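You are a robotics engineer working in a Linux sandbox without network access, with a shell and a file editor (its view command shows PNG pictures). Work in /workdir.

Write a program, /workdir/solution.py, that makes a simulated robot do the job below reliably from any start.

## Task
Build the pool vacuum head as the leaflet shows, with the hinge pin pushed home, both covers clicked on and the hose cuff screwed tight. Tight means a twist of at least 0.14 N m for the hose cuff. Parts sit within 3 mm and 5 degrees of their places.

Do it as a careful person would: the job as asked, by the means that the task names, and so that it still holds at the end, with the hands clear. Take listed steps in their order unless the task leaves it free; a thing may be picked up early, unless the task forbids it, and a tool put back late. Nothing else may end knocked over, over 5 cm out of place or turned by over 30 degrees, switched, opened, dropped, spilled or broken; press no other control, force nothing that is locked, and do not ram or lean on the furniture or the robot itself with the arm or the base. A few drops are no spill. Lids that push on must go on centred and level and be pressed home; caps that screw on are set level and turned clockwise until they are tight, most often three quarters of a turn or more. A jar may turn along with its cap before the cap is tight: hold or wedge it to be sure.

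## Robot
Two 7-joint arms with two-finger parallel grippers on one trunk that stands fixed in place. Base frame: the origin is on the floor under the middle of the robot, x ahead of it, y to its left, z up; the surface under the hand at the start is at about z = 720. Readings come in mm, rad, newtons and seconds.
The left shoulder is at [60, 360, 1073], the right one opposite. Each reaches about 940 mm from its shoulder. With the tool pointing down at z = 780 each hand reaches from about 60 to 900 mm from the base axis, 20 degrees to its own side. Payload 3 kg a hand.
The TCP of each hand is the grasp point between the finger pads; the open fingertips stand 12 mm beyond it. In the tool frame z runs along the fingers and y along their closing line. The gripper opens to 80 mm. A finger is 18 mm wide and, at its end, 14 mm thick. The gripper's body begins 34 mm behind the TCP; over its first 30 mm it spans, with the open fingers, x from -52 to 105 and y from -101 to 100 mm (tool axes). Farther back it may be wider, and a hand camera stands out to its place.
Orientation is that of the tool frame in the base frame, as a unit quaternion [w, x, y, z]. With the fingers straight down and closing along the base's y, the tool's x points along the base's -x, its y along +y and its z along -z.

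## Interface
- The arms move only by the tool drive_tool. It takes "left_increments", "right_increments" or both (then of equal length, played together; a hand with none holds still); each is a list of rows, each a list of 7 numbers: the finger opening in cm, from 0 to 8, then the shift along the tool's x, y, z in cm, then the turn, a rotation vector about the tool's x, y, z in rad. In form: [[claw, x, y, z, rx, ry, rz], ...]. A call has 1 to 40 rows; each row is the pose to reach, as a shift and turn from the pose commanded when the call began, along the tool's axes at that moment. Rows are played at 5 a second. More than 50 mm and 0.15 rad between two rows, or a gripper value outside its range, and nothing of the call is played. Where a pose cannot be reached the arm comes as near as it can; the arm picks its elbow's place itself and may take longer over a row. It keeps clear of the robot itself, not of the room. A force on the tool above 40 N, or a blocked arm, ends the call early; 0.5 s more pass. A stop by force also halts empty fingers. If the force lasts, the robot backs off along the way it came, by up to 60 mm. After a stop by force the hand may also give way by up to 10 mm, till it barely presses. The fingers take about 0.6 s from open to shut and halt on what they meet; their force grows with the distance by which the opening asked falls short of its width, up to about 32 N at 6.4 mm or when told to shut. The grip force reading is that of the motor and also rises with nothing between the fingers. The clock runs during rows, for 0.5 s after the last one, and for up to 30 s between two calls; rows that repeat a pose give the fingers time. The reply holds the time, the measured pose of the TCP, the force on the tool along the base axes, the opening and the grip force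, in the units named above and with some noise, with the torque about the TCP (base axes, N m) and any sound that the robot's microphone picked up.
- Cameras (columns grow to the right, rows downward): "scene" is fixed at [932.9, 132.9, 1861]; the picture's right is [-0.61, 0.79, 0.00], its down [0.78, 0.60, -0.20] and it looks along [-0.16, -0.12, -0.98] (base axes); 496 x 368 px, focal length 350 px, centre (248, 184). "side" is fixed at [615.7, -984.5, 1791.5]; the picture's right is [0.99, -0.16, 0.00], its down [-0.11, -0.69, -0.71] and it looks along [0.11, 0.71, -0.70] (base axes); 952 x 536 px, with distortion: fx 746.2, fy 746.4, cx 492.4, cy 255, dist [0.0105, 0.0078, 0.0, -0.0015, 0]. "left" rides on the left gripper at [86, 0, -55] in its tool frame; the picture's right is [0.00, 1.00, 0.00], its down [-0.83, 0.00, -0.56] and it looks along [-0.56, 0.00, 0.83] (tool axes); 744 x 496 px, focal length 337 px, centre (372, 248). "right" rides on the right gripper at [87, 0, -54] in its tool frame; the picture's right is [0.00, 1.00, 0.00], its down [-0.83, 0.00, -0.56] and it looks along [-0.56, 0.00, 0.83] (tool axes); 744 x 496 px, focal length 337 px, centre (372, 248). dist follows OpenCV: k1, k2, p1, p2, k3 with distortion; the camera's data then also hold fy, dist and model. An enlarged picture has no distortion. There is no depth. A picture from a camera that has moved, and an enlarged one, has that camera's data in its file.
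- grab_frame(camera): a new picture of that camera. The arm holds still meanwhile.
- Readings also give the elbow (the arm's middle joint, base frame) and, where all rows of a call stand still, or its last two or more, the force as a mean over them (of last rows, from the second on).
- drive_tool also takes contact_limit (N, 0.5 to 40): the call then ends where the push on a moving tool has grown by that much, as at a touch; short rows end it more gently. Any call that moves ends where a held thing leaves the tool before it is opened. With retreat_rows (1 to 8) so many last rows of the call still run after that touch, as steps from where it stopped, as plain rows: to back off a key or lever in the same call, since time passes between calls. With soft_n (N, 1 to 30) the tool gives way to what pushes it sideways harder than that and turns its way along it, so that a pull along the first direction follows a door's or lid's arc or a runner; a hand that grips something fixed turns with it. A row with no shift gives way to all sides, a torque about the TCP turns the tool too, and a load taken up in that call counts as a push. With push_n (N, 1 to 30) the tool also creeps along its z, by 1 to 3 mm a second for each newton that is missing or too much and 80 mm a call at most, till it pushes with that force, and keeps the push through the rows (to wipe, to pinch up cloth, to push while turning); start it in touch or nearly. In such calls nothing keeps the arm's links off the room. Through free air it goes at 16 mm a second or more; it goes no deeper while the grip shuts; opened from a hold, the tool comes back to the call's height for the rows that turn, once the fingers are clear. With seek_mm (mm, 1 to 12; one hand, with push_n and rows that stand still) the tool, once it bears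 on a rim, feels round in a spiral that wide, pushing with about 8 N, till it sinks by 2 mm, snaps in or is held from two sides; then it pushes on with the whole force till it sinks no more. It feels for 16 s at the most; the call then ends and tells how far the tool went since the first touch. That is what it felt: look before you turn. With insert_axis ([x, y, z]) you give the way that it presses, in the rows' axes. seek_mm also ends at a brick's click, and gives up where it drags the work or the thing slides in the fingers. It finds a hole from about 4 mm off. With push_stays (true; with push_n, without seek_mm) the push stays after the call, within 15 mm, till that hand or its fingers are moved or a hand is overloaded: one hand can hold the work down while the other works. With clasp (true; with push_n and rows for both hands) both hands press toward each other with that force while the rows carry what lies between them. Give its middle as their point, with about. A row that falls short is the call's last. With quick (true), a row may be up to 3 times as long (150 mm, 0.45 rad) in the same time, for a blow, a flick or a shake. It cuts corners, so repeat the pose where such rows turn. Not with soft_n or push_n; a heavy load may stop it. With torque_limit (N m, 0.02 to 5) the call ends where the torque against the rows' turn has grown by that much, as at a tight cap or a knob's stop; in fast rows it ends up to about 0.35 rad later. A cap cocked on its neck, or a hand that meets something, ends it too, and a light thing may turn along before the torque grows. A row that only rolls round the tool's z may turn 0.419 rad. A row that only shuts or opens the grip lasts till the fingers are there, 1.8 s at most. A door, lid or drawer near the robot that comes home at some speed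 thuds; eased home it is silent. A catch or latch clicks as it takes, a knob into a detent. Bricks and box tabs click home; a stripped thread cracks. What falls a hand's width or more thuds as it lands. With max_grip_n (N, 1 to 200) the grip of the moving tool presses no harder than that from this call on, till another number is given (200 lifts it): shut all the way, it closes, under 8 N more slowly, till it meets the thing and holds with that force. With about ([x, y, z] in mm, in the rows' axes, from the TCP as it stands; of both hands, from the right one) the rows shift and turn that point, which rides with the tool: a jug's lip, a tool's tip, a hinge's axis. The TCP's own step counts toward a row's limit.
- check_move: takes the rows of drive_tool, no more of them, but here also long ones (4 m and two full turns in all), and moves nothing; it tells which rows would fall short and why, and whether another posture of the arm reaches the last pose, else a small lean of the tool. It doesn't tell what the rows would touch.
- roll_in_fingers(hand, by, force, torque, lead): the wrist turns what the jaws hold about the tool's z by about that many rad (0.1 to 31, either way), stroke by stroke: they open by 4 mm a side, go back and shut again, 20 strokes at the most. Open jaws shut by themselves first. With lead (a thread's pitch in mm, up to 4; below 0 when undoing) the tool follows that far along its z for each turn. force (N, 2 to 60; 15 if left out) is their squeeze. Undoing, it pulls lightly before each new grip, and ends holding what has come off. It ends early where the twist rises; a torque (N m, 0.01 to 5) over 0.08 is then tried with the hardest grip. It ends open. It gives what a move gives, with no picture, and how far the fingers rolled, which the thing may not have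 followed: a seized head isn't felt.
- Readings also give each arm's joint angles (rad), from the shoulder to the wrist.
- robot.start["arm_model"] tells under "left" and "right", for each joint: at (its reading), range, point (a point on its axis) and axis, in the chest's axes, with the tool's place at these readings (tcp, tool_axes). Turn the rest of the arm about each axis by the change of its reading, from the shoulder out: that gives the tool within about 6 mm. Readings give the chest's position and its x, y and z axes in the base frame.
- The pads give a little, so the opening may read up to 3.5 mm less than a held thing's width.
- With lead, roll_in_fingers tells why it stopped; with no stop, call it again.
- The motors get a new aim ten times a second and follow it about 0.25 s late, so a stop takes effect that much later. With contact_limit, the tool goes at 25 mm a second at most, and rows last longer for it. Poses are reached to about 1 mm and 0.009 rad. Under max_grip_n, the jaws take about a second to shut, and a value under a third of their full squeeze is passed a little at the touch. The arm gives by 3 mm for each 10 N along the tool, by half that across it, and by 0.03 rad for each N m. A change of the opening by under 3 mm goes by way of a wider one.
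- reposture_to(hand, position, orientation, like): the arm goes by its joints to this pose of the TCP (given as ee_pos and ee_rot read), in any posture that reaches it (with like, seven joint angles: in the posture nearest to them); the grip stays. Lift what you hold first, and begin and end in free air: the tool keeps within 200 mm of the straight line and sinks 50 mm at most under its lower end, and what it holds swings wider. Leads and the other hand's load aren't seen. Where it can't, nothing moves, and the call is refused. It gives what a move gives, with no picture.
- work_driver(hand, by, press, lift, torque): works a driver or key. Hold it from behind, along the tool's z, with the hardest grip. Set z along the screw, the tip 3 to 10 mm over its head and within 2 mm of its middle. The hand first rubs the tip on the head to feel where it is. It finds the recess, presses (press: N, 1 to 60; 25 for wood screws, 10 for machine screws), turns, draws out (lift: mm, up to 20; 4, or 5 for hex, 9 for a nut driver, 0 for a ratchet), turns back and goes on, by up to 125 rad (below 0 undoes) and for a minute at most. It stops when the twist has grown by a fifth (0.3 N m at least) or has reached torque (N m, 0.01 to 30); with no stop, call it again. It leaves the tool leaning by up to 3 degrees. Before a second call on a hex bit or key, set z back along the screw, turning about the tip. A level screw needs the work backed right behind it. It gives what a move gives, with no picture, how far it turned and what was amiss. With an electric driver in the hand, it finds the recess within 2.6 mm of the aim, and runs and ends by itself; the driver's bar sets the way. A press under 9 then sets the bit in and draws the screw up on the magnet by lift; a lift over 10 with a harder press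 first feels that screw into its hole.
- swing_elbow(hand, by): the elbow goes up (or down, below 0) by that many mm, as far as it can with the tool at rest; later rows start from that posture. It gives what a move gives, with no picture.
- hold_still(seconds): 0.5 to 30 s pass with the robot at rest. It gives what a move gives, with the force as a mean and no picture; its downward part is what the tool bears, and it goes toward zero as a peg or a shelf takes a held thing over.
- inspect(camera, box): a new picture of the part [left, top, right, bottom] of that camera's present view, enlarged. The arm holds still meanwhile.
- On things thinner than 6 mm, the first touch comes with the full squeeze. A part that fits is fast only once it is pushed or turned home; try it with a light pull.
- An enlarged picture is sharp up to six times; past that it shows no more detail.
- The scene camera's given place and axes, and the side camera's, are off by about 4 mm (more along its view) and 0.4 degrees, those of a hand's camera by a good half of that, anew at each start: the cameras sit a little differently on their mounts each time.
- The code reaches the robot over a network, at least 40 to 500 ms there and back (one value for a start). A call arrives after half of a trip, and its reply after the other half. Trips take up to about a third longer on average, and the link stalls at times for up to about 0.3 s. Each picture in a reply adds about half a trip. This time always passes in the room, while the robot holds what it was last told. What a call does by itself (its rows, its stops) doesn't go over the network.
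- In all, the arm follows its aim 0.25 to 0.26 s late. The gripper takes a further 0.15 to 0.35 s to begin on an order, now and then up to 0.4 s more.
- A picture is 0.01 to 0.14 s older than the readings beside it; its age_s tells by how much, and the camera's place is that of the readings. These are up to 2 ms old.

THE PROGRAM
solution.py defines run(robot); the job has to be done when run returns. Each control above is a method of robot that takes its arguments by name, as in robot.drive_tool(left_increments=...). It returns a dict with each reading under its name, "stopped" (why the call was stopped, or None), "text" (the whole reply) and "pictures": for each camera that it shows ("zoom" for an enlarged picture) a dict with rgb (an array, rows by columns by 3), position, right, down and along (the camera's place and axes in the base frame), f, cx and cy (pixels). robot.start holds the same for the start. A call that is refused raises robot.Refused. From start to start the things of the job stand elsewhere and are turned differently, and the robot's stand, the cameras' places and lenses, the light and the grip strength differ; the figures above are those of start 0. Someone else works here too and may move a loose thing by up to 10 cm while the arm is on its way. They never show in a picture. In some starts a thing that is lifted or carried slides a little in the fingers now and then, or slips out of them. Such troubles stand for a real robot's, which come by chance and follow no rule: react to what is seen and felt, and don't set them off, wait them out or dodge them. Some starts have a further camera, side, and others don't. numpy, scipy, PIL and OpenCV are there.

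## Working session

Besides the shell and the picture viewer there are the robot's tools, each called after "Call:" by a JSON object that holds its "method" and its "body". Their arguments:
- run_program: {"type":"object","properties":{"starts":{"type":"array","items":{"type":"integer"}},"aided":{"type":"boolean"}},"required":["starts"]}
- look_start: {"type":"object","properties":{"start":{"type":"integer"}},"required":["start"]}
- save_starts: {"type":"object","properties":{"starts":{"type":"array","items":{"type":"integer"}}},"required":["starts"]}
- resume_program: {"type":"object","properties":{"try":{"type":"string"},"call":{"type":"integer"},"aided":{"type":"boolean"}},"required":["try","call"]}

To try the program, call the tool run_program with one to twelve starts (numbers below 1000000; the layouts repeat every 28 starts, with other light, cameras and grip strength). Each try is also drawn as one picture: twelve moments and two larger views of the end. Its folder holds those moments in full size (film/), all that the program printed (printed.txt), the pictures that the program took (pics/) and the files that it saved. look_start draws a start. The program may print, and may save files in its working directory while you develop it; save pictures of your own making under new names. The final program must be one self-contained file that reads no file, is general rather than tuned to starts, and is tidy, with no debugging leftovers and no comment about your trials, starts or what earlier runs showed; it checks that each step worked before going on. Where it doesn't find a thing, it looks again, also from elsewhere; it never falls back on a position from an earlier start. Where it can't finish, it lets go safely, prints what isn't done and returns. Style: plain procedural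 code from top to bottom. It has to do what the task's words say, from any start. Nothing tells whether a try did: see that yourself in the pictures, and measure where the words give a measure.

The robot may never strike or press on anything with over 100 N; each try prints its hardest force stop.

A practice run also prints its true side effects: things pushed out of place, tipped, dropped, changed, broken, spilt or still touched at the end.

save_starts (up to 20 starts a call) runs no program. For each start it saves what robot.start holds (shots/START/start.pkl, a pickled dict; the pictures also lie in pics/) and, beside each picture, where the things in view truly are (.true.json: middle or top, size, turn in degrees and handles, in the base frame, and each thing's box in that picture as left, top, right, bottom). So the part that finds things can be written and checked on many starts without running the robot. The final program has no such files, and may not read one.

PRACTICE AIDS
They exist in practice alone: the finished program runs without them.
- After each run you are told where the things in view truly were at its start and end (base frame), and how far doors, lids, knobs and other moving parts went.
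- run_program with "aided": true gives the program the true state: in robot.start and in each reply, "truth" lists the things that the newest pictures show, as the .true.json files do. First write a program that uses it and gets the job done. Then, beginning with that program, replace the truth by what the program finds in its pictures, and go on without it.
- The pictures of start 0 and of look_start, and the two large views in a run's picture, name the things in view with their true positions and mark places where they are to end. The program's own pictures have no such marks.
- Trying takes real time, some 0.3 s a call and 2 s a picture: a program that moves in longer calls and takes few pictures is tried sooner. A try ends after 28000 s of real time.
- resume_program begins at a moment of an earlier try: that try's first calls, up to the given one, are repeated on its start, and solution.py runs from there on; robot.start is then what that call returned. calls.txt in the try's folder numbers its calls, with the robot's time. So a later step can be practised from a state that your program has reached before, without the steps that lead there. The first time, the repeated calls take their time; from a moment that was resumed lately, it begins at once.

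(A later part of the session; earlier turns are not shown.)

```bash
cd /workdir && cat src/b_see.py src/c_move.py
```

```text
# ---------------------------------------------------------------- Seeing

CONTRAST = np.array([[0.3, 0.5, 0.2], [0.8, 0, -0.8], [-0.5, 1, -0.5]], np.float32)
TONE = np.array([[1, 0, -1], [-0.5, 1, -0.5], [1 / 3, 1 / 3, 1 / 3]], np.float32)   # warm, green, bright
WORK_AREA = rectangle(545, 1010, -520, 560, 0)


def tool_pose(reading, hand):
    return frame(reading[hand + '_ee_pos'], Rotation.from_quat(np.roll(reading[hand + '_ee_rot'], -1)).as_matrix())


def listed_camera(shot):
    return frame(shot['position'], Rotation.from_matrix(np.c_[shot['right'], shot['down'], shot['along']]).as_matrix())


def take_picture(job, hand):
    """A new picture: where it was taken from, and which pixels have which part's colour."""
    shot = job['robot'].grab_frame(camera=hand)['pictures'][hand]
    rgb, tool = shot['rgb'].astype(np.float32), listed_camera(shot) @ inverse(job['listed mount'][hand])
    job['tool'][hand] = tool
    picture = {'hand': hand, 'tool': tool, 'camera': tool @ job['mount'][hand], 'f': shot['f'],
               'centre': np.array([shot['cx'], shot['cy']]) - 0.5, 'size': np.array(rgb.shape[1::-1]),
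               'gripper': hand_shape(round(job['reading'][hand + '_finger_gap'])),
               'colour': cv2.GaussianBlur(rgb @ CONTRAST.T, (0, 0), 0.7)}
    tone = np.log(cv2.GaussianBlur(rgb, (0, 0), 0.8) + 4) @ TONE.T
    pixels = np.stack(np.meshgrid(*map(np.arange, picture['size'])), -1)
    ground = on_level(picture, pixels, job['table'])[..., :2]
    picture['area'] = ((ground > WORK_AREA[0, :2]) & (ground < WORK_AREA[2, :2])).all(-1)
    picture['area'] &= cv2.dilate(outline(picture, picture['gripper'], tool, 4), np.ones((7, 7))) == 0
    if hand not in job['wood']:
        job['wood'][hand] = np.median(tone[picture['area']], axis=0)
    warm, green, bright = np.moveaxis(tone - job['wood'][hand], -1, 0)
    wood = picture['area'] & (abs(warm) < 0.1) & (abs(green) < 0.1)
    bright = bright - (np.median(bright[wood]) if wood.mean() > 0.03 else 0)
    blue, yellow, red = warm < -0.95, (warm > 0.5) & (green > 0.2), (warm > 0.2) & (green < -0.2)
    plain = ~(blue | yellow | red)
    grey = plain & ((warm < -0.15) | (warm < -0.05) & (bright < -0.6))
    picture['sure'] = {'plate': blue, 'cover': yellow, 'pin': red, 'cuff': grey, 'wheel': grey & (bright < 0.5),
                       'weight': grey & (bright < 0.35), 'handle': grey & (bright > -0.4)}
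    picture['maybe'] = {**dict.fromkeys(SHAPES, plain), 'plate': blue, 'cover': yellow, 'pin': red}
    return picture


def project(picture, points):
    seen = (points - picture['camera'][:3, 3]) @ picture['camera'][:3, :3]
    return seen[..., :2] / np.maximum(seen[..., 2:], 1.0) * picture['f'] + picture['centre']


def on_level(picture, pixels, height):
    """Where the rays through these pixels meet a level plane."""
    slopes = (pixels - picture['centre']) / picture['f']
    rays = slopes @ picture['camera'][:3, :2].T + picture['camera'][:3, 2]
    eye = picture['camera'][:3, 3]
    return eye + rays * (height - eye[2]) / np.minimum(rays[..., 2:], -1e-3)


def outline(picture, shape, pose, pieces=None):
    image = np.zeros(picture['size'][::-1], np.uint8)
    for corners in shape['hulls'][:pieces]:
        pixels = (project(picture, carry(pose, corners)) * 8).round().astype(np.int32)
        cv2.fillConvexPoly(image, cv2.convexHull(pixels), 1, shift=3)
    return image


def hidden(shape, pose, eye, points, margin, pieces=None):
    """Which points a shape, grown by the margin, hides from the eye."""
    back = inverse(pose)
    eye = carry(back, eye)
    rays = carry(back, points) - eye
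    near = np.linalg.norm(np.cross(unit(rays), shape['middle'] - eye), axis=1) < shape['radius'] + 2
    covered = np.zeros(len(points), bool)
    for planes in shape['planes'][:pieces] if near.any() else ():
        rate = planes[:, :3] @ rays[near].T
        cut = (margin - planes[:, :3] @ eye - planes[:, 3])[:, None] / np.where(rate == 0, 1e-12, rate)
        enter, leave = np.where(rate < 0, cut, 0).max(0), np.where(rate >= 0, cut, 1).min(0)
        covered[near] |= np.maximum(enter, 0) < np.minimum(leave, 1)
    return covered


def in_sight(picture, points, others):
    """Which points lie in the picture with neither the gripper nor another thing before them."""
    pixels, eye = project(picture, points), picture['camera'][:3, 3]
    keep = ((pixels > 4) & (pixels < picture['size'] - 5)).all(1)
    keep[keep] = ~hidden(picture['gripper'], picture['tool'], eye, points[keep], 1.0, 4)
    for kind, pose in others:
        keep[keep] = ~hidden(SHAPES[kind], pose, eye, points[keep], 0.5)
    return keep


def visible_edges(picture, kind, pose, others):
    """Points and tangents, in the part's frame, of the creases and outlines that the picture should show."""
    shape, eye = SHAPES[kind], carry(inverse(pose), picture['camera'][:3, 3])
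    edges = {'spacing': shape['spacing'], 'points': [], 'tangents': []}
    for a, b, r0, r1 in shape['cones']:
        axis = unit(b - a)
        along = (eye - a) @ axis
        across = eye - a - along * axis
        cosine = (r0 + (r1 - r0) * along / np.linalg.norm(b - a)) / (np.linalg.norm(across) + 1e-9)
        for sign in (-1, 1) if abs(cosine) < 0.98 else ():
            out = cosine * unit(across) + sign * np.sqrt(1 - cosine ** 2) * np.cross(axis, unit(across))
            add_line(edges, a + r0 * out, b + r1 * out)
    points, tangents = (np.vstack([shape[key], *edges[key]]) for key in ('points', 'tangents'))
    keep = abs(np.sum(unit(points - eye) * tangents, 1)) < 0.95
    keep[keep] = in_sight(picture, carry(pose, points[keep]), others)
    keep[keep] = ~hidden(shape, np.eye(4), eye, points[keep], -0.12)
    return points[keep], tangents[keep]


def edge_motion(picture, pose, centre, points, tangents):
    """The edge points' pixels and normals, and how far each moves along its normal as the part or the camera moves.

    The part moves along and about the axes of the centre frame; the camera along and about its own.
    """
    places, camera = carry(pose, points), picture['camera']
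    pixels = project(picture, places)
    normals = unit(project(picture, carry(pose, points + 0.1 * tangents)) - pixels)[:, ::-1] * (1, -1)
    pull = np.stack([np.sum((project(picture, places + 0.01 * axis) - pixels) * normals, 1) * 100 for axis in LEVEL], 1)
    rates = [np.c_[pull @ about[:3, :3], np.radians(np.cross(places - about[:3, 3], pull)) @ about[:3, :3]]
             for about in (centre, camera)]
    return pixels, normals, rates[0], -rates[1]


def edge_strength(picture, kind, pixels, normals, offsets):
    """The contrast at these offsets along each normal, where the part's colour is close by."""
    pitch = offsets[1] - offsets[0]
    spots = (pixels[:, None] + offsets[:, None] * normals[:, None]).astype(np.float32)
    along = (normals[:, None, ::-1] * (1, -1)).astype(np.float32)
    profile = sum(cv2.remap(picture['colour'], spots + slide * along, None, cv2.INTER_LINEAR,
                            borderMode=cv2.BORDER_REPLICATE) for slide in range(-2, 3)) / 5
    rise = gaussian_filter1d(profile, 0.6 / pitch + 0.2, axis=1, order=1, mode='nearest') / pitch
    allowed = cv2.dilate(picture['maybe'][kind].astype(np.uint8), np.ones((5, 5)))
    return np.linalg.norm(rise, axis=2) / (profile[..., 0] + 30) * cv2.remap(allowed, spots, None, cv2.INTER_NEAREST)


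def crests(strength):
    """How clear an edge each local maximum of the contrast is, from 0 to 1."""
    top = (strength >= np.roll(strength, 1, 1)) & (strength > np.roll(strength, -1, 1))
    top[:, [0, -1]] = False
    return top * np.clip((strength - 0.01) / (strength + 0.03), 0, 1)


def nearest_edges(picture, kind, pixels, normals, reach):
    """For each model point: how far off along its normal the likeliest edge is, and how clear that is."""
    offsets = np.arange(-reach - 2, reach + 2.1, 0.5)
    strength = edge_strength(picture, kind, pixels, normals, offsets)
    clear = crests(strength)
    best = (clear * np.exp(-(offsets / reach) ** 2)).argmax(1).clip(1, len(offsets) - 2)
    rows = np.arange(len(best))
    left, top, right = (strength[rows, best + k] for k in (-1, 0, 1))
    fine = np.clip((right - left) / np.maximum(2 * top - left - right, 1e-9), -1, 1) / 4
    return offsets[best] + fine, clear[rows, best]


def centre_frame(kind, pose, axes):
    return frame(carry(pose, SHAPES[kind]['middle']), axes)


def untwisted(kind, pose, like):
    """A round part's pose, turned about its own axis so that it is nearest to another."""
    if kind not in AXES:
        return pose
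    old, new = like[:3, :3] @ AXES[kind], pose[:3, :3] @ AXES[kind]
    angle = np.degrees(np.arctan2(np.linalg.norm(np.cross(old, new)), old @ new))
    return frame(pose[:3, 3], turn(unit(np.cross(old, new)), angle) @ like[:3, :3])


def slide_to_edges(pictures, kind, pose, spread, others, axes):
    """Tries many poses within the spread, from coarse to fine, and keeps the one with the most edges under it."""
    chance = np.random.default_rng(0)
    for scale in (1, 0.4, 0.15):
        steps = np.vstack([np.zeros(6), chance.normal(size=(2000, 6))])
        merit = -0.004 * scale * np.sum(steps ** 2, 1)
        steps = steps * spread * scale
        centre = centre_frame(kind, pose, axes)
        for picture in pictures:
            points, tangents = visible_edges(picture, kind, pose, others)
            if len(points) > 10:
                some = chance.permutation(len(points))[:400]
                pixels, normals, rates, _ = edge_motion(picture, pose, centre, points[some], tangents[some])
                moves = steps @ rates.T
                reach = int(np.clip(3 * moves.std(), 4, 60))
                clear = crests(edge_strength(picture, kind, pixels, normals, np.arange(-reach, reach + 1.0)))
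                blur = max(0.8, reach / 16)
                clear = np.minimum(gaussian_filter1d(clear, blur, axis=1) * 2.5 * blur, 1)
                merit += clear[np.arange(len(some)), (moves.round().astype(int) + reach).clip(0, 2 * reach)].mean(1)
        pose = nudged(centre, steps[merit.argmax()]) @ inverse(centre) @ pose
    return pose


def fit_edges(pictures, kind, pose, spread, others, axes=LEVEL, mount_spread=(1e-4,) * 6):
    """Fits a part's pose, and if asked the camera's mount, to the pictures' edges. Also gives the share that match.

    The spread tells how far off the pose may be, along and about the given axes.
    """
    first = pose
    pose = slide_to_edges(pictures, kind, pose, np.array(spread), others, axes)
    stiffness = 1 / np.r_[spread, mount_spread] ** 2
    for reach in (4, 3, 2, 2):
        centre = centre_frame(kind, pose, axes)
        moved = np.r_[offset(centre_frame(kind, first, axes), pose @ inverse(first) @ centre_frame(kind, first, axes)),
                      np.zeros(6)]
        rows = [np.zeros((0, 14))]
        for picture in pictures:
            points, tangents = visible_edges(picture, kind, pose, others)
            if len(points):
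                pixels, normals, *rates = edge_motion(picture, pose, centre, points, tangents)
                rows.append(np.column_stack([*rates, *nearest_edges(picture, kind, pixels, normals, reach)]))
        rows = np.vstack(rows)
        if len(rows) < 20:
            return first, 0.0
        rates, gaps, clear, step = rows[:, :12], rows[:, 12], rows[:, 13], np.zeros(12)
        for _ in range(6):
            trust = 0.3 * clear / (1 + (4 * (gaps - rates @ step) / reach) ** 2)
            step = np.linalg.solve((rates.T * trust) @ rates + np.diag(stiffness),
                                   (rates.T * trust) @ gaps - stiffness * moved)
        pose = nudged(centre, step[:6]) @ inverse(centre) @ pose
        for picture in pictures:
            picture['camera'] = nudged(picture['camera'], step[6:])
    return untwisted(kind, pose, first), np.mean((abs(gaps - rates @ step) < 1.0) & (clear > 0.15))


def colour_share(picture, mask, kind, pose, others):
    """The share of the part's visible surface that falls on the mask."""
    points = carry(pose, SHAPES[kind]['skin'][:300])
    pixels = project(picture, points[in_sight(picture, points, others)]).round().astype(int)
    return mask[pixels[:, 1], pixels[:, 0]].mean() if len(pixels) > 10 else 0.0


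def resting(kind, rotation, spot, floor):
    """The part's pose when it lies on a floor, turned like this, with its middle over the spot."""
    shape = SHAPES[kind]
    lowest = 0 if kind == 'plate' else (shape['corners'] @ rotation[2]).min()
    return frame([*(spot[:2] - rotation[:2] @ shape['middle']), floor - lowest], rotation)


def guess_poses(picture, kind, mask, rests, floor):
    """Slides the part's outline, lying in each way, over the patches of a mask. Gives (match, pose) where it fits."""
    shape, guesses = SHAPES[kind], []
    lying = [resting(kind, turn(Z, yaw) @ rotation, np.zeros(2), floor)
             for rotation, period in rests for yaw in range(0, period, 10)]
    middles = [carry(pose, shape['middle']) for pose in lying]
    mask = cv2.morphologyEx(mask.astype(np.uint8), cv2.MORPH_OPEN, np.ones((3, 3)))
    _, labels, boxes, seeds = cv2.connectedComponentsWithStats(cv2.dilate(mask, np.ones((5, 5))))
    for label, ((x, y, wide, high, area), seed) in list(enumerate(zip(boxes, seeds)))[1:]:
        matches, pad = [], picture['size'].max()
        patch = np.pad((mask * (labels == label)).astype(np.float32), pad)
        for pose, middle in zip(lying, middles):
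            drawn = outline(picture, shape, frame(on_level(picture, seed, middle[2]) - middle) @ pose)
            if not 0 < 0.4 * drawn.sum() < area:
                break
            rim = max(2, round(np.sqrt(drawn.sum()) / 8))
            grown = cv2.dilate(drawn, np.ones((2 * rim + 1,) * 2))
            left, top, w, h = cv2.boundingRect(grown)
            inside, around = (image[top:top + h, left:left + w].astype(np.float32) for image in (drawn, grown - drawn))
            left, top = pad + x + left - round(seed[0]), pad + y + top - round(seed[1])
            matches.append(cv2.matchTemplate(patch[top:top + high + h - 1, left:left + wide + w - 1],
                                             inside / inside.sum() - around / max(around.sum(), 1), cv2.TM_CCORR))
        matches = np.array(matches)
        for _ in range(6 if len(matches) else 0):
            k, row, column = np.unravel_index(matches.argmax(), matches.shape)
            if matches[k, row, column] < 0.45:
                break
            spot = on_level(picture, np.array([x + column, y + row]), middles[k][2])
            guesses.append((matches[k, row, column], frame(spot - middles[k]) @ lying[k]))
            size = int(0.6 * shape['radius'] * picture['f'] / np.linalg.norm(spot - picture['camera'][:3, 3]))
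            alike = [apart(lying[k], pose)[1] < 50 for pose in lying[:len(matches)]]
            matches[alike, max(0, row - size):row + size, max(0, column - size):column + size] = 0
    return guesses


# ---------------------------------------------------------------- Moving

ROW_UNITS = np.array([0.1, 0.1, 0.1, *np.radians([1, 1, 1])])
CLEAR_HEIGHT = 75
GIVE = 0.3   # mm by which the arm yields to a newton along the tool


def from_shoulder(job, hand, points):
    return points - job['chest'] - (60, 360 * SIDE[hand], 0)


def wrist_roll(job, hand, poses):
    """The tool's heading, and how far that is from the middle of the wrist's range."""
    way = from_shoulder(job, hand, poses[..., :3, 3])
    heading = np.degrees(np.arctan2(-poses[..., 1, 0] - poses[..., 0, 1], poses[..., 1, 1] - poses[..., 0, 0]))
    middle = np.degrees(np.arctan2(way[..., 1], way[..., 0])) - 45 * SIDE[hand]
    roll = (heading - middle + 180) % 360 - 180
    return middle + roll, roll


def glide(job, hand, start, end, step=40):
    """The poses on a straight way from start to end, turning the way round that the wrist can."""
    ends = []
    for pose in (start, end):
        heading = wrist_roll(job, hand, pose)[0]
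        lean = Rotation.from_matrix(pose[:3, :3] @ DOWN @ turn(Z, -heading)).as_rotvec(degrees=True)
        ends.append(np.r_[pose[:3, 3], lean, heading])
    change = ends[1] - ends[0]
    count = int(max(np.linalg.norm(change[:3]) / step, (np.linalg.norm(change[3:6]) + abs(change[6])) / 7)) + 1
    return [frame(at[:3], turn(at[3:6]) @ turn(Z, at[6]) @ DOWN) for at in np.linspace(*ends, count + 1)[1:]]


def rows_for(job, hand, poses):
    rows = [[job['gap'][hand] / 10, *(offset(job['aim'][hand], pose) * ROW_UNITS)] for pose in poses]
    return {hand + '_increments': np.round(rows, 5).tolist()}


def drive(job, hand, poses, **options):
    """Plays the poses, and keeps track of the pose that the arm aims at. Tells whether it got to the end."""
    for first in range(0, len(poses), 24):
        some = poses[first:first + 24]
        job['reading'] = job['robot'].drive_tool(**rows_for(job, hand, some), **options)
        job['tool'][hand] = tool_pose(job['reading'], hand)
        missed = offset(some[-1], job['tool'][hand])
        settled = first + 24 >= len(poses)
        stopped = job['reading']['stopped']
        trust = 1 if stopped or 'push_n' in options or np.linalg.norm(missed[:3]) > 2.5 and settled else 0.5
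        job['aim'][hand] = nudged(some[-1], trust * missed)
        if 'push_n' in options:
            job['aim'][hand] = raised(job['aim'][hand], -GIVE * job['reading'][hand + '_force'][2])
        if stopped:
            return False
    return True


def move(job, hand, goal, step=40, **options):
    return drive(job, hand, glide(job, hand, job['aim'][hand], goal, step) + [goal] * 2, **options)


def lowest_point(job, hand, pose):
    """The height of the lowest point of the hand and what it holds."""
    corners = [hand_shape(80)['corners']]
    corners += [carry(thing['place'], SHAPES[thing['kind']]['corners']) for thing in job['things'] if thing['on'] == hand]
    return carry(pose, np.vstack(corners))[:, 2].min()


def way_over(job, hand, start, goal):
    """The poses that lead up, over everything on the table, and down to the goal."""
    high = [raised(pose, max(0, job['table'] + CLEAR_HEIGHT - lowest_point(job, hand, pose)))
            for pose in [start, *glide(job, hand, start, goal, 35)]]
    corners = [start, *high, goal]
    return [pose for a, b in zip(corners, corners[1:]) if apart(a, b).max() > 0.01
            for pose in glide(job, hand, a, b, 45)] + [goal] * 2


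def travel(job, hand, goal):
    return drive(job, hand, way_over(job, hand, job['aim'][hand], goal))


def park(job, hand):
    rest = frame((450, 420 * SIDE[hand], job['table'] + 280), DOWN)
    if apart(job['aim'][hand], rest).max() > 20:
        travel(job, hand, rest)


def make_room(job, hand):
    park(job, 'left' if hand == 'right' else 'right')


def set_fingers(job, hand, gap):
    """Opens or shuts the fingers, and gives the gap that they come to."""
    job['gap'][hand] = min(gap, 80)
    drive(job, hand, [job['aim'][hand]] * 4)
    return job['reading'][hand + '_finger_gap']


def view_of(job, hand, target, distance, heading=0, pitch=0):
    """The tool pose from which the camera sees the target, a little above the picture's middle."""
    rotation, mount = turn(Z, heading) @ turn(Y, -pitch) @ DOWN, job['mount'][hand]
    return frame(target - rotation @ carry(mount, distance * unit(np.array([0, -0.15, 1]))), rotation)
```

```bash
cd /workdir && cat src/d_find.py src/e_plan.py
```

```text
# ---------------------------------------------------------------- Keeping track of the parts
# A thing has a kind, is on the table, on the plate or in a hand, and has its place in the frame of that.

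COUNTS = {'plate': 1, **{kind: len(seats) for kind, seats in SEATS.items()}}
# How far off a part may be from where it is thought to be: shifts along, and turns about, three axes.
STEADY = (2, 2, 0.3, 0.1, 0.1, 1)
HELD = (3, 0.4, 3, 1.5, 6, 1.5)
LYING = {**dict.fromkeys(SHAPES, (4, 4, 0.15, 0.2, 0.2, 5)), 'wheel': (4, 4, 2, 2, 2, 5)}
SET_DOWN = {'handle': (2, 1, 1, 3, 2, 2), 'pin': (0.5, 3, 0.5, 0.5, 0.5, 0.5), 'wheel': (2, 1, 3, 3, 3, 3),
            'weight': (1.5, 1.5, 3, 6, 6, 3), 'cover': (1, 1, 3, 2, 2, 1), 'cuff': (1, 1, 2, 3, 3, 3)}
# Rounds of views that cover the table, as (hand, x, y, heading); later rounds look from elsewhere.
SURVEYS = [[('left', 640, 260, 0), ('right', 640, -260, 0)],
           [('left', 700, 380, -20), ('left', 600, 90, 0), ('right', 700, -360, 20), ('right', 600, -90, 0)],
           [('left', 660, 200, 70), ('left', 700, 250, -80), ('right', 660, -200, -70), ('right', 700, -250, 80)]]


class Unfinished(Exception):
    """The job cannot go on."""


def base_of(job, on):
    if on in SIDE:
        return job['tool'][on]
    return pose_of(job, job['plate']) if on == 'plate' else np.eye(4)


def pose_of(job, thing):
    return base_of(job, thing['on']) @ thing['place']


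def attach(job, thing, on, pose):
    thing.update(on=on, place=inverse(base_of(job, on)) @ pose)


def others_than(job, thing):
    return [(other['kind'], pose_of(job, other)) for other in job['things'] if other is not thing]


def forget(job, thing):
    job['things'] = [other for other in job['things'] if other is not thing]


def measure(job, pictures, thing, spread, axes=LEVEL):
    """Corrects a thing's place by the pictures, and tells whether it is there."""
    kind, others = thing['kind'], others_than(job, thing)
    for scale in (1, 3):
        pose, share = fit_edges(pictures, kind, pose_of(job, thing), np.multiply(spread, scale), others, axes)
        colour = max(colour_share(picture, picture['maybe'][kind], kind, pose, others) for picture in pictures)
        if share > 0.45 and colour > 0.7:
            attach(job, thing, thing['on'], pose)
            return True
    return False


def measure_resting(job, pictures, thing):
    if thing['on'] == 'table':
        return measure(job, pictures, thing, LYING[thing['kind']])
    return (measure(job, pictures, job['plate'], STEADY)
            and measure(job, pictures, thing, SET_DOWN[thing['kind']], pose_of(job, job['plate'])[:3, :3]))


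def measure_held(job, picture, thing, gripped):
    """Measures a part in the fingers. One picture tells little of its distance, so that counts only after a slip."""
    if not measure(job, [picture], thing, HELD, picture['tool'][:3, :3]):
        return False
    middle, was = (carry(place, SHAPES[thing['kind']]['middle']) for place in (thing['place'], gripped))
    ray = unit(middle - job['mount'][picture['hand']][:3, 3])
    along = (middle - was) @ ray
    if abs(along) < 3 and np.linalg.norm(middle - was - along * ray) < 1.5:
        thing['place'] = frame(-0.85 * along * ray) @ thing['place']
    return True


def sightings(job, picture, kind, rests):
    """The places where a part of this kind may lie in the picture, as (score, kind, pose, picture)."""
    found, known = [], others_than(job, None)
    mask = picture['sure'][kind] & picture['area']
    for other, pose in known:
        if other != 'plate':
            mask &= outline(picture, SHAPES[other], pose) == 0
    for match, pose in guess_poses(picture, kind, mask, rests, job['table'] + 5 * (kind == 'wheel')):
        pose, share = fit_edges([picture], kind, pose, LYING[kind], known)
        found.append((match + share, kind, pose, picture))
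    return found


def lacking(job):
    have = [thing['kind'] for thing in job['things']]
    return [kind for kind, count in COUNTS.items() if have.count(kind) < count]


def taken(job, picture, kind, pose):
    """Whether another part already accounts for this spot of the picture."""
    points = carry(pose, SHAPES[kind]['skin'][:200])
    column, row = project(picture, points).round().astype(int).clip(0, picture['size'] - 1).T
    return any(outline(picture, SHAPES[other], place)[row, column].mean() > 0.45
               for other, place in others_than(job, None) if other != 'plate')


def take_in(job, pictures, kinds, any_way_up):
    """Adds the likeliest sightings of these kinds to the known things."""
    found = [sighting for picture in pictures for kind in kinds
             for sighting in sightings(job, picture, kind, RESTS[kind][:None if any_way_up else 1])]
    for score, kind, pose, picture in sorted(found, key=lambda sighting: -sighting[0]):
        if score > 1.25 and kind in lacking(job) and (kind == 'plate' or not taken(job, picture, kind, pose)):
            thing = job['plate'] if kind == 'plate' else {'kind': kind}
            attach(job, thing, 'table', pose)
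            job['things'].append(thing)


def survey(job):
    """Finds the plate and all loose parts afresh."""
    job['things'] = [thing for thing in job['things'] if thing['on'] != 'table']
    for attempt, views in enumerate(SURVEYS):
        pictures = []
        for hand, x, y, heading in views:
            if abs(y) < 230 or abs(job['aim']['left' if hand == 'right' else 'right'][1, 3]) < 230:
                make_room(job, hand)
            travel(job, hand, frame((x, y, job['table'] + 290), turn(Z, heading) @ DOWN))
            pictures.append(take_picture(job, hand))
        if 'plate' in lacking(job):
            take_in(job, pictures, ['plate'], False)
        if 'plate' not in lacking(job):
            take_in(job, pictures, lacking(job), attempt > 0)
        if not lacking(job):
            return
    raise Unfinished('cannot find the ' + ' and the '.join(lacking(job)))


def calibrate(job, hand):
    """Measures how the camera really sits on the hand, and the table's height, from views round the plate."""
    plate, pictures = job['plate'], []
    make_room(job, hand)
    target = carry(plate['place'], (0, 40 * SIDE[hand], 20))
    for heading, pitch, distance in ((0, 0, 260), (0, 25, 240), (70, 0, 220), (0, -20, 200), (-70, 0, 220)):
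        travel(job, hand, view_of(job, hand, target, distance, heading - 30 * SIDE[hand], pitch))
        pictures.append(take_picture(job, hand))
    for spread in ((3, 3, 3, 0.1, 0.1, 1), (1, 1, 3, 0.1, 0.1, 0.3)):
        pose, share = fit_edges(pictures, 'plate', plate['place'], spread, others_than(job, plate),
                                mount_spread=(2, 2, 3, 0.3, 0.3, 0.3))
    if share < 0.5:
        return False
    for thing in job['things']:
        thing['place'] = raised(thing['place'], pose[2, 3] - job['table'])
    plate['place'], job['table'] = pose, pose[2, 3]
    job['mount'][hand] = inverse(pictures[0]['tool']) @ pictures[0]['camera']
    return True


# ---------------------------------------------------------------- Choosing hand and grip

PICK_ROOM, RELEASE_ROOM = 14, 7
HOME = np.array([660, -10, 0])


def strain(job, hand, poses):
    """How awkward each tool pose is for the arm; infinite where it is out of reach."""
    way = from_shoulder(job, hand, poses[..., :3, 3] - 207 * poses[..., :3, 2])
    along = np.sum(way * poses[..., :3, 2], -1)
    stretch = np.hypot(along, np.sqrt(np.maximum(np.sum(way ** 2, -1) - along ** 2, 0)) - 88)
    lean = np.degrees(np.arccos(np.clip(-poses[..., 2, 2], -1, 1)))
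    roll = abs(wrist_roll(job, hand, poses)[1])
    cost = (lean / 20) ** 2 + (roll / 90) ** 2 + (np.maximum(stretch - 680, 0) / 15) ** 2
    return np.where((stretch > 708) | (lean > 65) | (roll > 150), np.inf, cost)


def cloud_of(parts):
    return np.vstack([np.zeros((0, 3))] + [carry(pose, np.vstack([SHAPES[kind]['skin'], SHAPES[kind]['points']]))
                                           for kind, pose in parts])


def clearance(tool, gap, cloud):
    """How near the hand comes to any of the points."""
    shape = hand_shape(round(gap))
    local = carry(inverse(tool), cloud)
    local = local[(abs(local[:, :2]) < 115).all(1) & (local[:, 2] < 22)]
    return min((local @ planes[:, :3].T + planes[:, 3]).max(1).min(initial=10) for planes in shape['planes'])


def crowding(job, tool, gap, cloud):
    """How close the hand comes, on its way down, to the table, the leaflet and stock behind the parts, and the cloud."""
    x, y, z = carry(tool, hand_shape(round(gap))['corners']).T
    room = (z - job['table'] - 1.4 * np.maximum(x - np.where(abs(y - 50) < 290, 940, 1000), 0)).min()
    for height in (0, 12, 28, 50):
        if room > 1.5:
            room = min(room, clearance(raised(tool, height), gap, cloud))
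    return np.inf if room <= 1.5 else max(0, 8 - room) ** 2 / 8


def plan_move(job, thing, goal, choices):
    """The easiest way to take a part to the goal: the hand, the grip, and the part's twin at either end.

    A part at the edge of reach may be picked a little askew; the fingers turn it straight as they shut.
    """
    kind, ends = thing['kind'], (pose_of(job, thing), goal)
    centre = inverse(ends[0]) @ centre_frame(kind, ends[0], LEVEL)
    turns = np.vstack([centre @ spin(Z, skew) @ inverse(centre) @ TWINS[kind] for skew in (0, -12, 12)])
    holds = turns @ np.array([tool for _, tool, _ in choices])[:, None]
    cloud = cloud_of([(other['kind'], pose_of(job, other)) for other in job['things']
                      if other is not thing and other['on'] != kind])
    own = cloud_of([(kind, np.eye(4))] + [(other['kind'], other['place']) for other in job['things']
                                          if other['on'] == kind])
    costs = np.array([[strain(job, hand, end @ holds) for end in ends] for hand in SIDE])
    costs[..., len(TWINS[kind]):] += np.array([10, np.inf])[:, None, None]
    checked = np.zeros(costs.shape[1:], bool)
    while True:
        totals = costs.min(3).sum(1) + [cost for cost, _, _ in choices]
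        arm, grip = np.unravel_index(totals.argmin(), totals.shape)
        if totals[arm, grip] == np.inf:
            return None
        twin, (_, tool, width) = costs[arm, :, grip].argmin(1), choices[grip]
        if checked[(0, 1), grip, twin].all():
            return {'hand': list(SIDE)[arm], 'thing': thing, 'grip': tool, 'width': width,
                    'cost': totals[arm, grip], 'pick': turns[twin[0]], 'put': turns[twin[1]]}
        if clearance(tool, width + RELEASE_ROOM, own) < 1:
            costs[:, :, grip] = np.inf
        for end, room in enumerate((PICK_ROOM, RELEASE_ROOM)):
            if not checked[end, grip, twin[end]]:
                checked[end, grip, twin[end]] = True
                costs[:, end, grip, twin[end]] += crowding(job, ends[end] @ holds[grip, twin[end]], width + room, cloud)


def plate_path(job, home):
    """Small steps, clear of the loose parts, that take the plate as near to home as it gets."""
    start = pose_of(job, job['plate'])
    loose = [(thing['kind'], thing['place']) for thing in job['things'] if thing['on'] == 'table']
    cloud = np.vstack([np.zeros((0, 3))] + [carry(pose, SHAPES[kind]['corners']) for kind, pose in loose
                                            if kind != 'plate'])
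    origin = np.array([*start[:2, 3], np.degrees(np.arctan2(start[1, 0], start[0, 0]))])

    def place(cell):
        x, y, heading = origin + np.multiply(cell, (5, 5, 2))
        return frame((x, y, job['table']), turn(Z, heading))

    @lru_cache(None)
    def room(cell):
        return (abs(carry(inverse(place(cell)), cloud)[:, :2]) - (90, 150)).max(1).min(initial=99)

    def cost(cell):
        away = np.linalg.norm((origin + np.multiply(cell, (5, 5, 2)) - home) * (1, 1, 2))
        return away + 2 * max(0, 45 - room(cell))

    paths, frontier = {(0, 0, 0): [place((0, 0, 0))]}, [(0, 0, 0)]
    for _ in range(1500):
        if not frontier or cost(frontier[0]) < 4.1:
            break
        cell = frontier.pop(0)
        for step in product((-1, 0, 1), repeat=3):
            near = tuple(np.add(cell, step))
            if near not in paths and room(near) >= min(14, room(cell)):
                paths[near] = paths[cell] + [place(near)]
                insort(frontier, near, key=cost)
    return paths[min(paths, key=cost)]
```

```bash
cd /workdir && cat src/f_do.py; cat dev/wrap.py dev/mk.sh
```

```text
# ---------------------------------------------------------------- Picking and placing

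def over(job, thing, grip):
    """The tool's pose over a part, with the fingertips just above it."""
    tool = pose_of(job, thing) @ grip
    top = carry(pose_of(job, thing), SHAPES[thing['kind']]['corners'])[:, 2].max()
    return raised(tool, top + 22 - tool[2, 3])


def backed_off(tool):
    return nudged(raised(tool, 35), (0, 0, -40, 0, 0, 0))


def holding(job, plan):
    return -5 < job['reading'][plan['hand'] + '_finger_gap'] - plan['width'] < 4


def let_go(job, hand, gap):
    """Opens the fingers and draws them straight up."""
    for thing in job['things']:
        if thing['on'] == hand:
            attach(job, thing, 'table', pose_of(job, thing))
    set_fingers(job, hand, gap)
    move(job, hand, raised(job['aim'][hand], 45), 15)


def grasp(job, plan):
    """Looks at a part from two heights, comes down on it and shuts the fingers. Tells whether they hold it."""
    hand, thing, grip = plan['hand'], plan['thing'], plan['pick'] @ plan['grip']
    make_room(job, hand)
    job['gap'][hand] = min(plan['width'] + PICK_ROOM, 80)
    travel(job, hand, backed_off(over(job, thing, grip)))
    for _ in range(2):
        if not (measure_resting(job, [take_picture(job, hand)], thing) and move(job, hand, over(job, thing, grip))):
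            return False
    plan['origin'] = pose_of(job, thing) @ plan['pick']
    if move(job, hand, pose_of(job, thing) @ grip, contact_limit=5):
        set_fingers(job, hand, 0)
        if holding(job, plan):
            slack = offset(job['tool'][hand], plan['origin'] @ plan['grip']) * (1, 0, 1, 0, 1, 0)
            plan['gripped'] = nudged(np.eye(4), slack) @ inverse(plan['grip'])
            thing.update(on=hand, place=plan['gripped'])
            return True
    let_go(job, hand, plan['width'] + PICK_ROOM)
    return False


def shift_plate(job, home=HOME):
    """Slides the plate, held by its hinge, to where both hands reach all of it."""
    plate = job['plate']
    for _ in range(4):
        path = plate_path(job, home)
        pinned = any(thing['kind'] == 'pin' and thing['on'] == 'plate' for thing in job['things'])
        plan = (len(path) > 3 or pinned) and plan_move(job, plate, path[-1], GRIPS['pinned plate' if pinned else 'plate'])
        if not plan:
            return
        if grasp(job, plan):
            hand, path = plan['hand'], plate_path(job, home)
            tools = [raised(pose @ plan['grip'], 3) for pose in path] + [path[-1] @ plan['grip']] * 3
            arrived = drive(job, hand, tools, contact_limit=12)
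            let_go(job, hand, plan['width'] + PICK_ROOM)
            plate['place'] = path[-1]
            if arrived and measure(job, [take_picture(job, hand)], plate, STEADY):
                return
        survey(job)


def seat_error(job, thing, seat):
    """How far a part is short of its seat along its way in, how far it is beside that way, and at what angle."""
    kind, place = thing['kind'], inverse(pose_of(job, job['plate'])) @ pose_of(job, thing)
    middle, way = SHAPES[kind]['middle'], unit(ENTRY[kind])
    shift = carry(place, middle) - middle - seat
    angle = min(apart(untwisted(kind, place @ twin, np.eye(4)), frame(seat))[1] for twin in TWINS[kind])
    return shift @ way, np.linalg.norm(np.cross(shift, way)), angle


def sits_in(job, thing, seat):
    short, beside, angle = seat_error(job, thing, seat)
    return -9 < short < 2.2 and beside < 2.5 and angle < 4


def started_in(job, thing, seat):
    short, beside, angle = seat_error(job, thing, seat)
    return thing['kind'] in ('pin', 'cover') and -3 < short < np.linalg.norm(ENTRY[thing['kind']]) - 6 \
        and beside < 3.5 and angle < 12


def tool_for(job, plan, seat, shift):
    return pose_of(job, job['plate']) @ frame(seat + shift) @ plan['put'] @ inverse(plan['thing']['place'])


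def measure_both(job, plan):
    """Measures the plate and the held part in one picture, and tells whether both are there."""
    picture = take_picture(job, plan['hand'])
    return (holding(job, plan) and measure(job, [picture], job['plate'], STEADY)
            and measure_held(job, picture, plan['thing'], plan['gripped']))


def line_up(job, plan, seat):
    """Brings the held part to where its way into the seat begins. Tells whether it got there."""
    hand, entry = plan['hand'], ENTRY[plan['thing']['kind']]
    for _ in range(5):
        if not measure_both(job, plan):
            return False
        goal = tool_for(job, plan, seat, entry)
        distance, angle = apart(job['tool'][hand], goal)
        if not move(job, hand, goal, contact_limit=4):
            return False
        if distance < 1.5 and angle < 1.2:
            return True
    return False


def push_in(job, plan, seat):
    """Moves the held part along its way into the seat. Tells whether it went far enough to be let go."""
    hand, thing = plan['hand'], plan['thing']
    kind = thing['kind']
    extra, force, slack = PRESS[kind]
    way, release = pose_of(job, job['plate'])[:3, :3] @ unit(ENTRY[kind]), np.linalg.norm(RELEASE[kind])
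    for stage in (20, release - extra) if kind == 'pin' else (release - extra,):
        goal = frame(min(0, stage - seat_error(job, thing, seat)[0]) * way) @ job['aim'][hand]
        move(job, hand, goal, 2.5, contact_limit=force)
        if not measure_both(job, plan) or seat_error(job, thing, seat)[0] > release + slack + 1:
            return False
    return True


def leave(job, plan, seat):
    """Lets go of the part in its seat, and looks at how it lies."""
    hand, thing = plan['hand'], plan['thing']
    let_go(job, hand, plan['width'] + RELEASE_ROOM)
    attach(job, thing, 'plate', raised(pose_of(job, thing), -np.linalg.norm(RELEASE[thing['kind']])))
    job['gap'][hand] = 70
    move(job, hand, raised(job['aim'][hand], 5))
    if not measure_resting(job, [take_picture(job, hand)], thing):
        forget(job, thing)


def lift(job, plan):
    """Lifts the held part a little, and tells whether it comes free."""
    hand, start = plan['hand'], job['aim'][plan['hand']]
    if move(job, hand, raised(start, 16), 8) and job['reading'][hand + '_mean force'][2] > -2.6:
        return True
    move(job, hand, start, contact_limit=8)
    return False


def put_in(job, plan, seat):
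    """Takes the held part to its seat and pushes it in. Tells whether it may be let go there."""
    hand, kind = plan['hand'], plan['thing']['kind']
    if started_in(job, plan['thing'], seat):
        return push_in(job, plan, seat)
    if not (lift(job, plan) and travel(job, hand, tool_for(job, plan, seat, ENTRY[kind] + 20 * Z))):
        return False
    for _ in range(3):
        if not line_up(job, plan, seat):
            return False
        start = job['aim'][hand]
        if push_in(job, plan, seat):
            return True
        move(job, hand, start, 10)
    return False


def put_back(job, plan):
    """Returns the held part to where it was picked up; one that is stuck or lost is just let go."""
    hand, tool = plan['hand'], plan['origin'] @ inverse(plan['thing']['place'])
    if holding(job, plan) and lift(job, plan) and travel(job, hand, raised(tool, 30)):
        move(job, hand, tool, contact_limit=4)
    let_go(job, hand, plan['width'] + PICK_ROOM)


def install(job, kind, seat):
    """Sees to it that a part of this kind sits in the seat."""
    for _ in range(7):
        parts = [thing for thing in job['things'] if thing['kind'] == kind]
        if any(sits_in(job, thing, seat) for thing in parts):
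            return
        if lacking(job):
            survey(job)
            continue
        spare = ([thing for thing in parts if started_in(job, thing, seat)]
                 or [thing for thing in parts if not any(sits_in(job, thing, other) for other in SEATS[kind])])
        goal = pose_of(job, job['plate']) @ frame(seat + RELEASE[kind])
        plans = [plan for thing in spare if (plan := plan_move(job, thing, goal, GRIPS[kind]))]
        if not plans:
            shift_plate(job)
            continue
        plan = min(plans, key=lambda plan: plan['cost'])
        if not grasp(job, plan):
            survey(job)
        elif put_in(job, plan, seat):
            leave(job, plan, seat)
        else:
            put_back(job, plan)
            survey(job)
    raise Unfinished(f'the {kind} does not go into its seat')


def cuff_grip(job, hand, cuff, roll):
    """The tool upright on the cuff, at this roll from the middle of the wrist's range."""
    spot = carry(pose_of(job, job['plate']), [*SEATS['cuff'][0][:2], cuff['place'][2, 3] + 45])
    heading, present = wrist_roll(job, hand, frame(spot, DOWN))
    return frame(spot, turn(Z, heading - present + roll) @ DOWN)


def twist(job, hand):
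    return job['reading'][hand + '_wrist_torque'][2]


def screw_tight(job):
    """Turns the cuff clockwise, stroke by stroke, pressing the plate to the table, until the twist shows it tight."""
    cuff = next(thing for thing in job['things'] if thing['kind'] == 'cuff')
    hand = min(SIDE, key=lambda hand: strain(job, hand, cuff_grip(job, hand, cuff, 0)))
    make_room(job, hand)
    job['gap'][hand] = 50
    travel(job, hand, raised(cuff_grip(job, hand, cuff, 115), 35))
    for stroke in range(9):
        if not measure(job, [take_picture(job, hand)], job['plate'], STEADY):
            break
        move(job, hand, cuff_grip(job, hand, cuff, 115), contact_limit=5)
        if not 33 < set_fingers(job, hand, 0) < 42:
            break
        push, start = 18 if stroke else 4, job['aim'][hand]
        drive(job, hand, [start] * 5, push_n=push)
        start = job['aim'][hand]
        free = drive(job, hand, [start @ spin(Z, 10 * k) for k in range(1, 24)], push_n=push, torque_limit=0.25)
        if not free:
            start = job['aim'][hand]
            drive(job, hand, [start] * 4 + [start @ spin(Z, 2 * k) for k in range(1, 6)] + [start @ spin(Z, 10)] * 3,
                  push_n=18)
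        tight = twist(job, hand) > 0.22
        move(job, hand, job['tool'][hand])
        cuff['place'] = frame([*SEATS['cuff'][0][:2], job['tool'][hand][2, 3] - job['table'] - 45])
        set_fingers(job, hand, 50)
        if tight:
            let_go(job, hand, 50)
            return
        move(job, hand, cuff_grip(job, hand, cuff, 115))
    let_go(job, hand, 50)
    raise Unfinished('the cuff is not tight')


def begin(robot):
    start = robot.start
    tools = {hand: tool_pose(start, hand) for hand in SIDE}
    mounts = {hand: inverse(tools[hand]) @ listed_camera(start['pictures'][hand]) for hand in SIDE}
    return {'robot': robot, 'reading': start, 'chest': np.array(start['chest position']), 'table': 720.0,
            'tool': tools, 'aim': dict(tools), 'gap': dict.fromkeys(SIDE, 80), 'listed mount': mounts,
            'mount': dict(mounts), 'wood': {}, 'plate': {'kind': 'plate'}, 'things': []}


def build(job):
    survey(job)
    shift_plate(job)
    for hand in SIDE:
        if not any(calibrate(job, hand) or survey(job) for _ in range(3)):
            raise Unfinished('cannot measure the plate')
    for kind, seats in SEATS.items():
        for seat in seats:
            install(job, kind, seat)
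        if kind == 'pin':
            shift_plate(job)
    screw_tight(job)


def run(robot):
    job = begin(robot)
    try:
        build(job)
    except Unfinished as reason:
        print('Not done:', reason)
    for hand in SIDE:
        park(job, hand)


# ================================================================ development wrapper
import pickle as _pk, time as _time, traceback as _tb
np.set_printoptions(suppress=True, precision=1, linewidth=200)
_KIND = {'vacuum head plate':'plate','pole handle':'handle','hinge pin':'pin','vacuum head wheel':'wheel','ballast weight':'weight','wheel cover':'cover','hose cuff':'cuff'}
_S = {'n': 0, 'calls': 0, 'depth': 0, 'truth': None, 'log': open('log.txt', 'w'), 't0': _time.time()}
def _log(*a):
    print('  ' * _S['depth'] + ' '.join(str(x) for x in a), file=_S['log'], flush=True)
class _Robot:
    def __init__(s, r): s.r = r; s.start = r.start; s.Refused = r.Refused
    def __getattr__(s, name):
        def call(**kw):
            _S['calls'] += 1
            rep = getattr(s.r, name)(**kw)
            if name == 'grab_frame':
                _S['shot'] = rep['pictures'][kw['camera']]; _S['truth'] = rep.get('truth'); _S['n'] += 1
            elif name == 'drive_tool':
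                h = 'left' if 'left_increments' in kw else 'right'
                extra = [l for l in rep['text'].split('\n') if not l.startswith(('stopped', 'stops so', 'left_', 'right_', 'chest', 'time_s', 'right joints', 'left joints'))]
                _log('c%d t%.0f' % (_S['calls'], rep['time_s']), h[0], len(kw[h + '_increments']), rep[h + '_ee_pos'], 'gap', rep[h + '_finger_gap'], 'F', rep[h + '_force'], 'Tz', rep[h + '_wrist_torque'][2],
                     {k: v for k, v in kw.items() if 'incr' not in k} or '', 'STOP ' + rep['stopped'][:90] if rep['stopped'] else '', extra or '')
            return rep
        return call
def _trace(name, show=lambda *a, **k: '', out=lambda r: r):
    f = globals()[name]
    def g(*a, **k):
        _log('>', name, show(*a, **k)); _S['depth'] += 1
        try: r = f(*a, **k)
        finally: _S['depth'] -= 1
        _log('<', name, out(r)); return r
    globals()[name] = g
_tp = take_picture
def take_picture(job, hand):
    p = _tp(job, hand); p['n'] = _S['n']; p['truth'] = _S['truth']
    shot = {k: v for k, v in _S['shot'].items() if k != 'rgb'}
    cv2.imwrite('p%03d.png' % p['n'], _S['shot']['rgb'][..., ::-1])
    state = {k: v for k, v in job.items() if k not in ('robot', 'reading')}
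    state['reading'] = {k: v for k, v in job['reading'].items() if k not in ('pictures', 'truth', 'arm_model')}
    _pk.dump({'hand': hand, 'shot': shot, 'job': state, 'truth': _S['truth'], 'call': _S['calls']}, open('p%03d.pkl' % p['n'], 'wb'))
    return p
_fe = fit_edges
def fit_edges(pictures, kind, pose, spread, others, *a, **k):
    r = _fe(pictures, kind, pose, spread, others, *a, **k); _S['fit'] = r
    return r
def _truth_error(pic, kind, pose):
    if not pic.get('truth'): return ''
    c = SHAPES[kind]['middle'] if kind != 'plate' else np.array([0, 0, 29.])
    d = [carry(pose, c) - t['centre'] for t in pic['truth'] if _KIND.get(t['name']) == kind]
    return 'true_err %s' % min(d, key=np.linalg.norm) if d else 'no truth'
_me = measure
_fits = []
def measure(job, pictures, thing, spread, *a, **k):
    before = pose_of(job, thing); others = others_than(job, thing); kind = thing['kind']
    ok = _me(job, pictures, thing, spread, *a, **k); pose, share = _S['fit']
    col = max(colour_share(p, p['maybe'][kind], kind, pose, others) for p in pictures)
    _fits.append({'n': [p['n'] for p in pictures], 'kind': kind, 'before': before, 'pose': pose, 'share': share, 'spread': spread, 'others': others, 'args': a, 'on': thing['on'], 'ok': ok})
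    _log('p%s' % [p['n'] for p in pictures], kind, thing['on'], 'OK' if ok else 'FAIL', 'share %.2f col %.2f' % (share, col), 'moved', offset(before, pose),
         ('place %s' % offset(np.eye(4), thing['place'])[:3]) if thing['on'] == 'plate' else '', _truth_error(pictures[0], kind, pose))
    return ok
def _things(job): return '\n' + '\n'.join('      %s %s %s' % (t['kind'], t['on'], offset(np.eye(4), t['place'])) for t in job['things'])
def _plan(p): return p and '%s cost %.1f grip %s' % (p['hand'], p['cost'], offset(frame(rotation=DOWN), p['grip']))
_trace('survey', out=lambda r: _things(_S['job']))
_trace('calibrate', lambda job, hand: hand, lambda r: (r, round(_S['fit'][1], 2), _S['job']['table'], [offset(_S['job']['listed mount'][h], _S['job']['mount'][h]).round(2).tolist() for h in SIDE]))
_trace('plan_move', lambda job, t, *a: t['kind'], _plan)
_trace('install', lambda job, kind, seat: (kind, seat, 'real %.0f s' % (_time.time() - _S['t0'])))
for _n in ('shift_plate', 'grasp', 'line_up', 'push_in', 'put_in', 'put_back', 'leave', 'screw_tight', 'inspect', 'press_pin', 'reorient'):
    if _n in globals(): _trace(_n)
_be = begin
def begin(robot):
    _S['job'] = _be(robot); return _S['job']
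_run = run
def run(robot):
    try: _run(_Robot(robot))
    except Exception: _log(_tb.format_exc()); raise
    finally:
        _pk.dump(_fits, open('fits.pkl', 'wb'))
        print('pictures', _S['n'], 'calls', _S['calls'], 'real', round(_time.time() - _S['t0']), 'failed fits', sum(not f['ok'] for f in _fits))
cd /workdir; cat src/[a-y]_*.py dev/wrap.py > solution.py; python -c "import ast;ast.parse(open('solution.py').read())"
```

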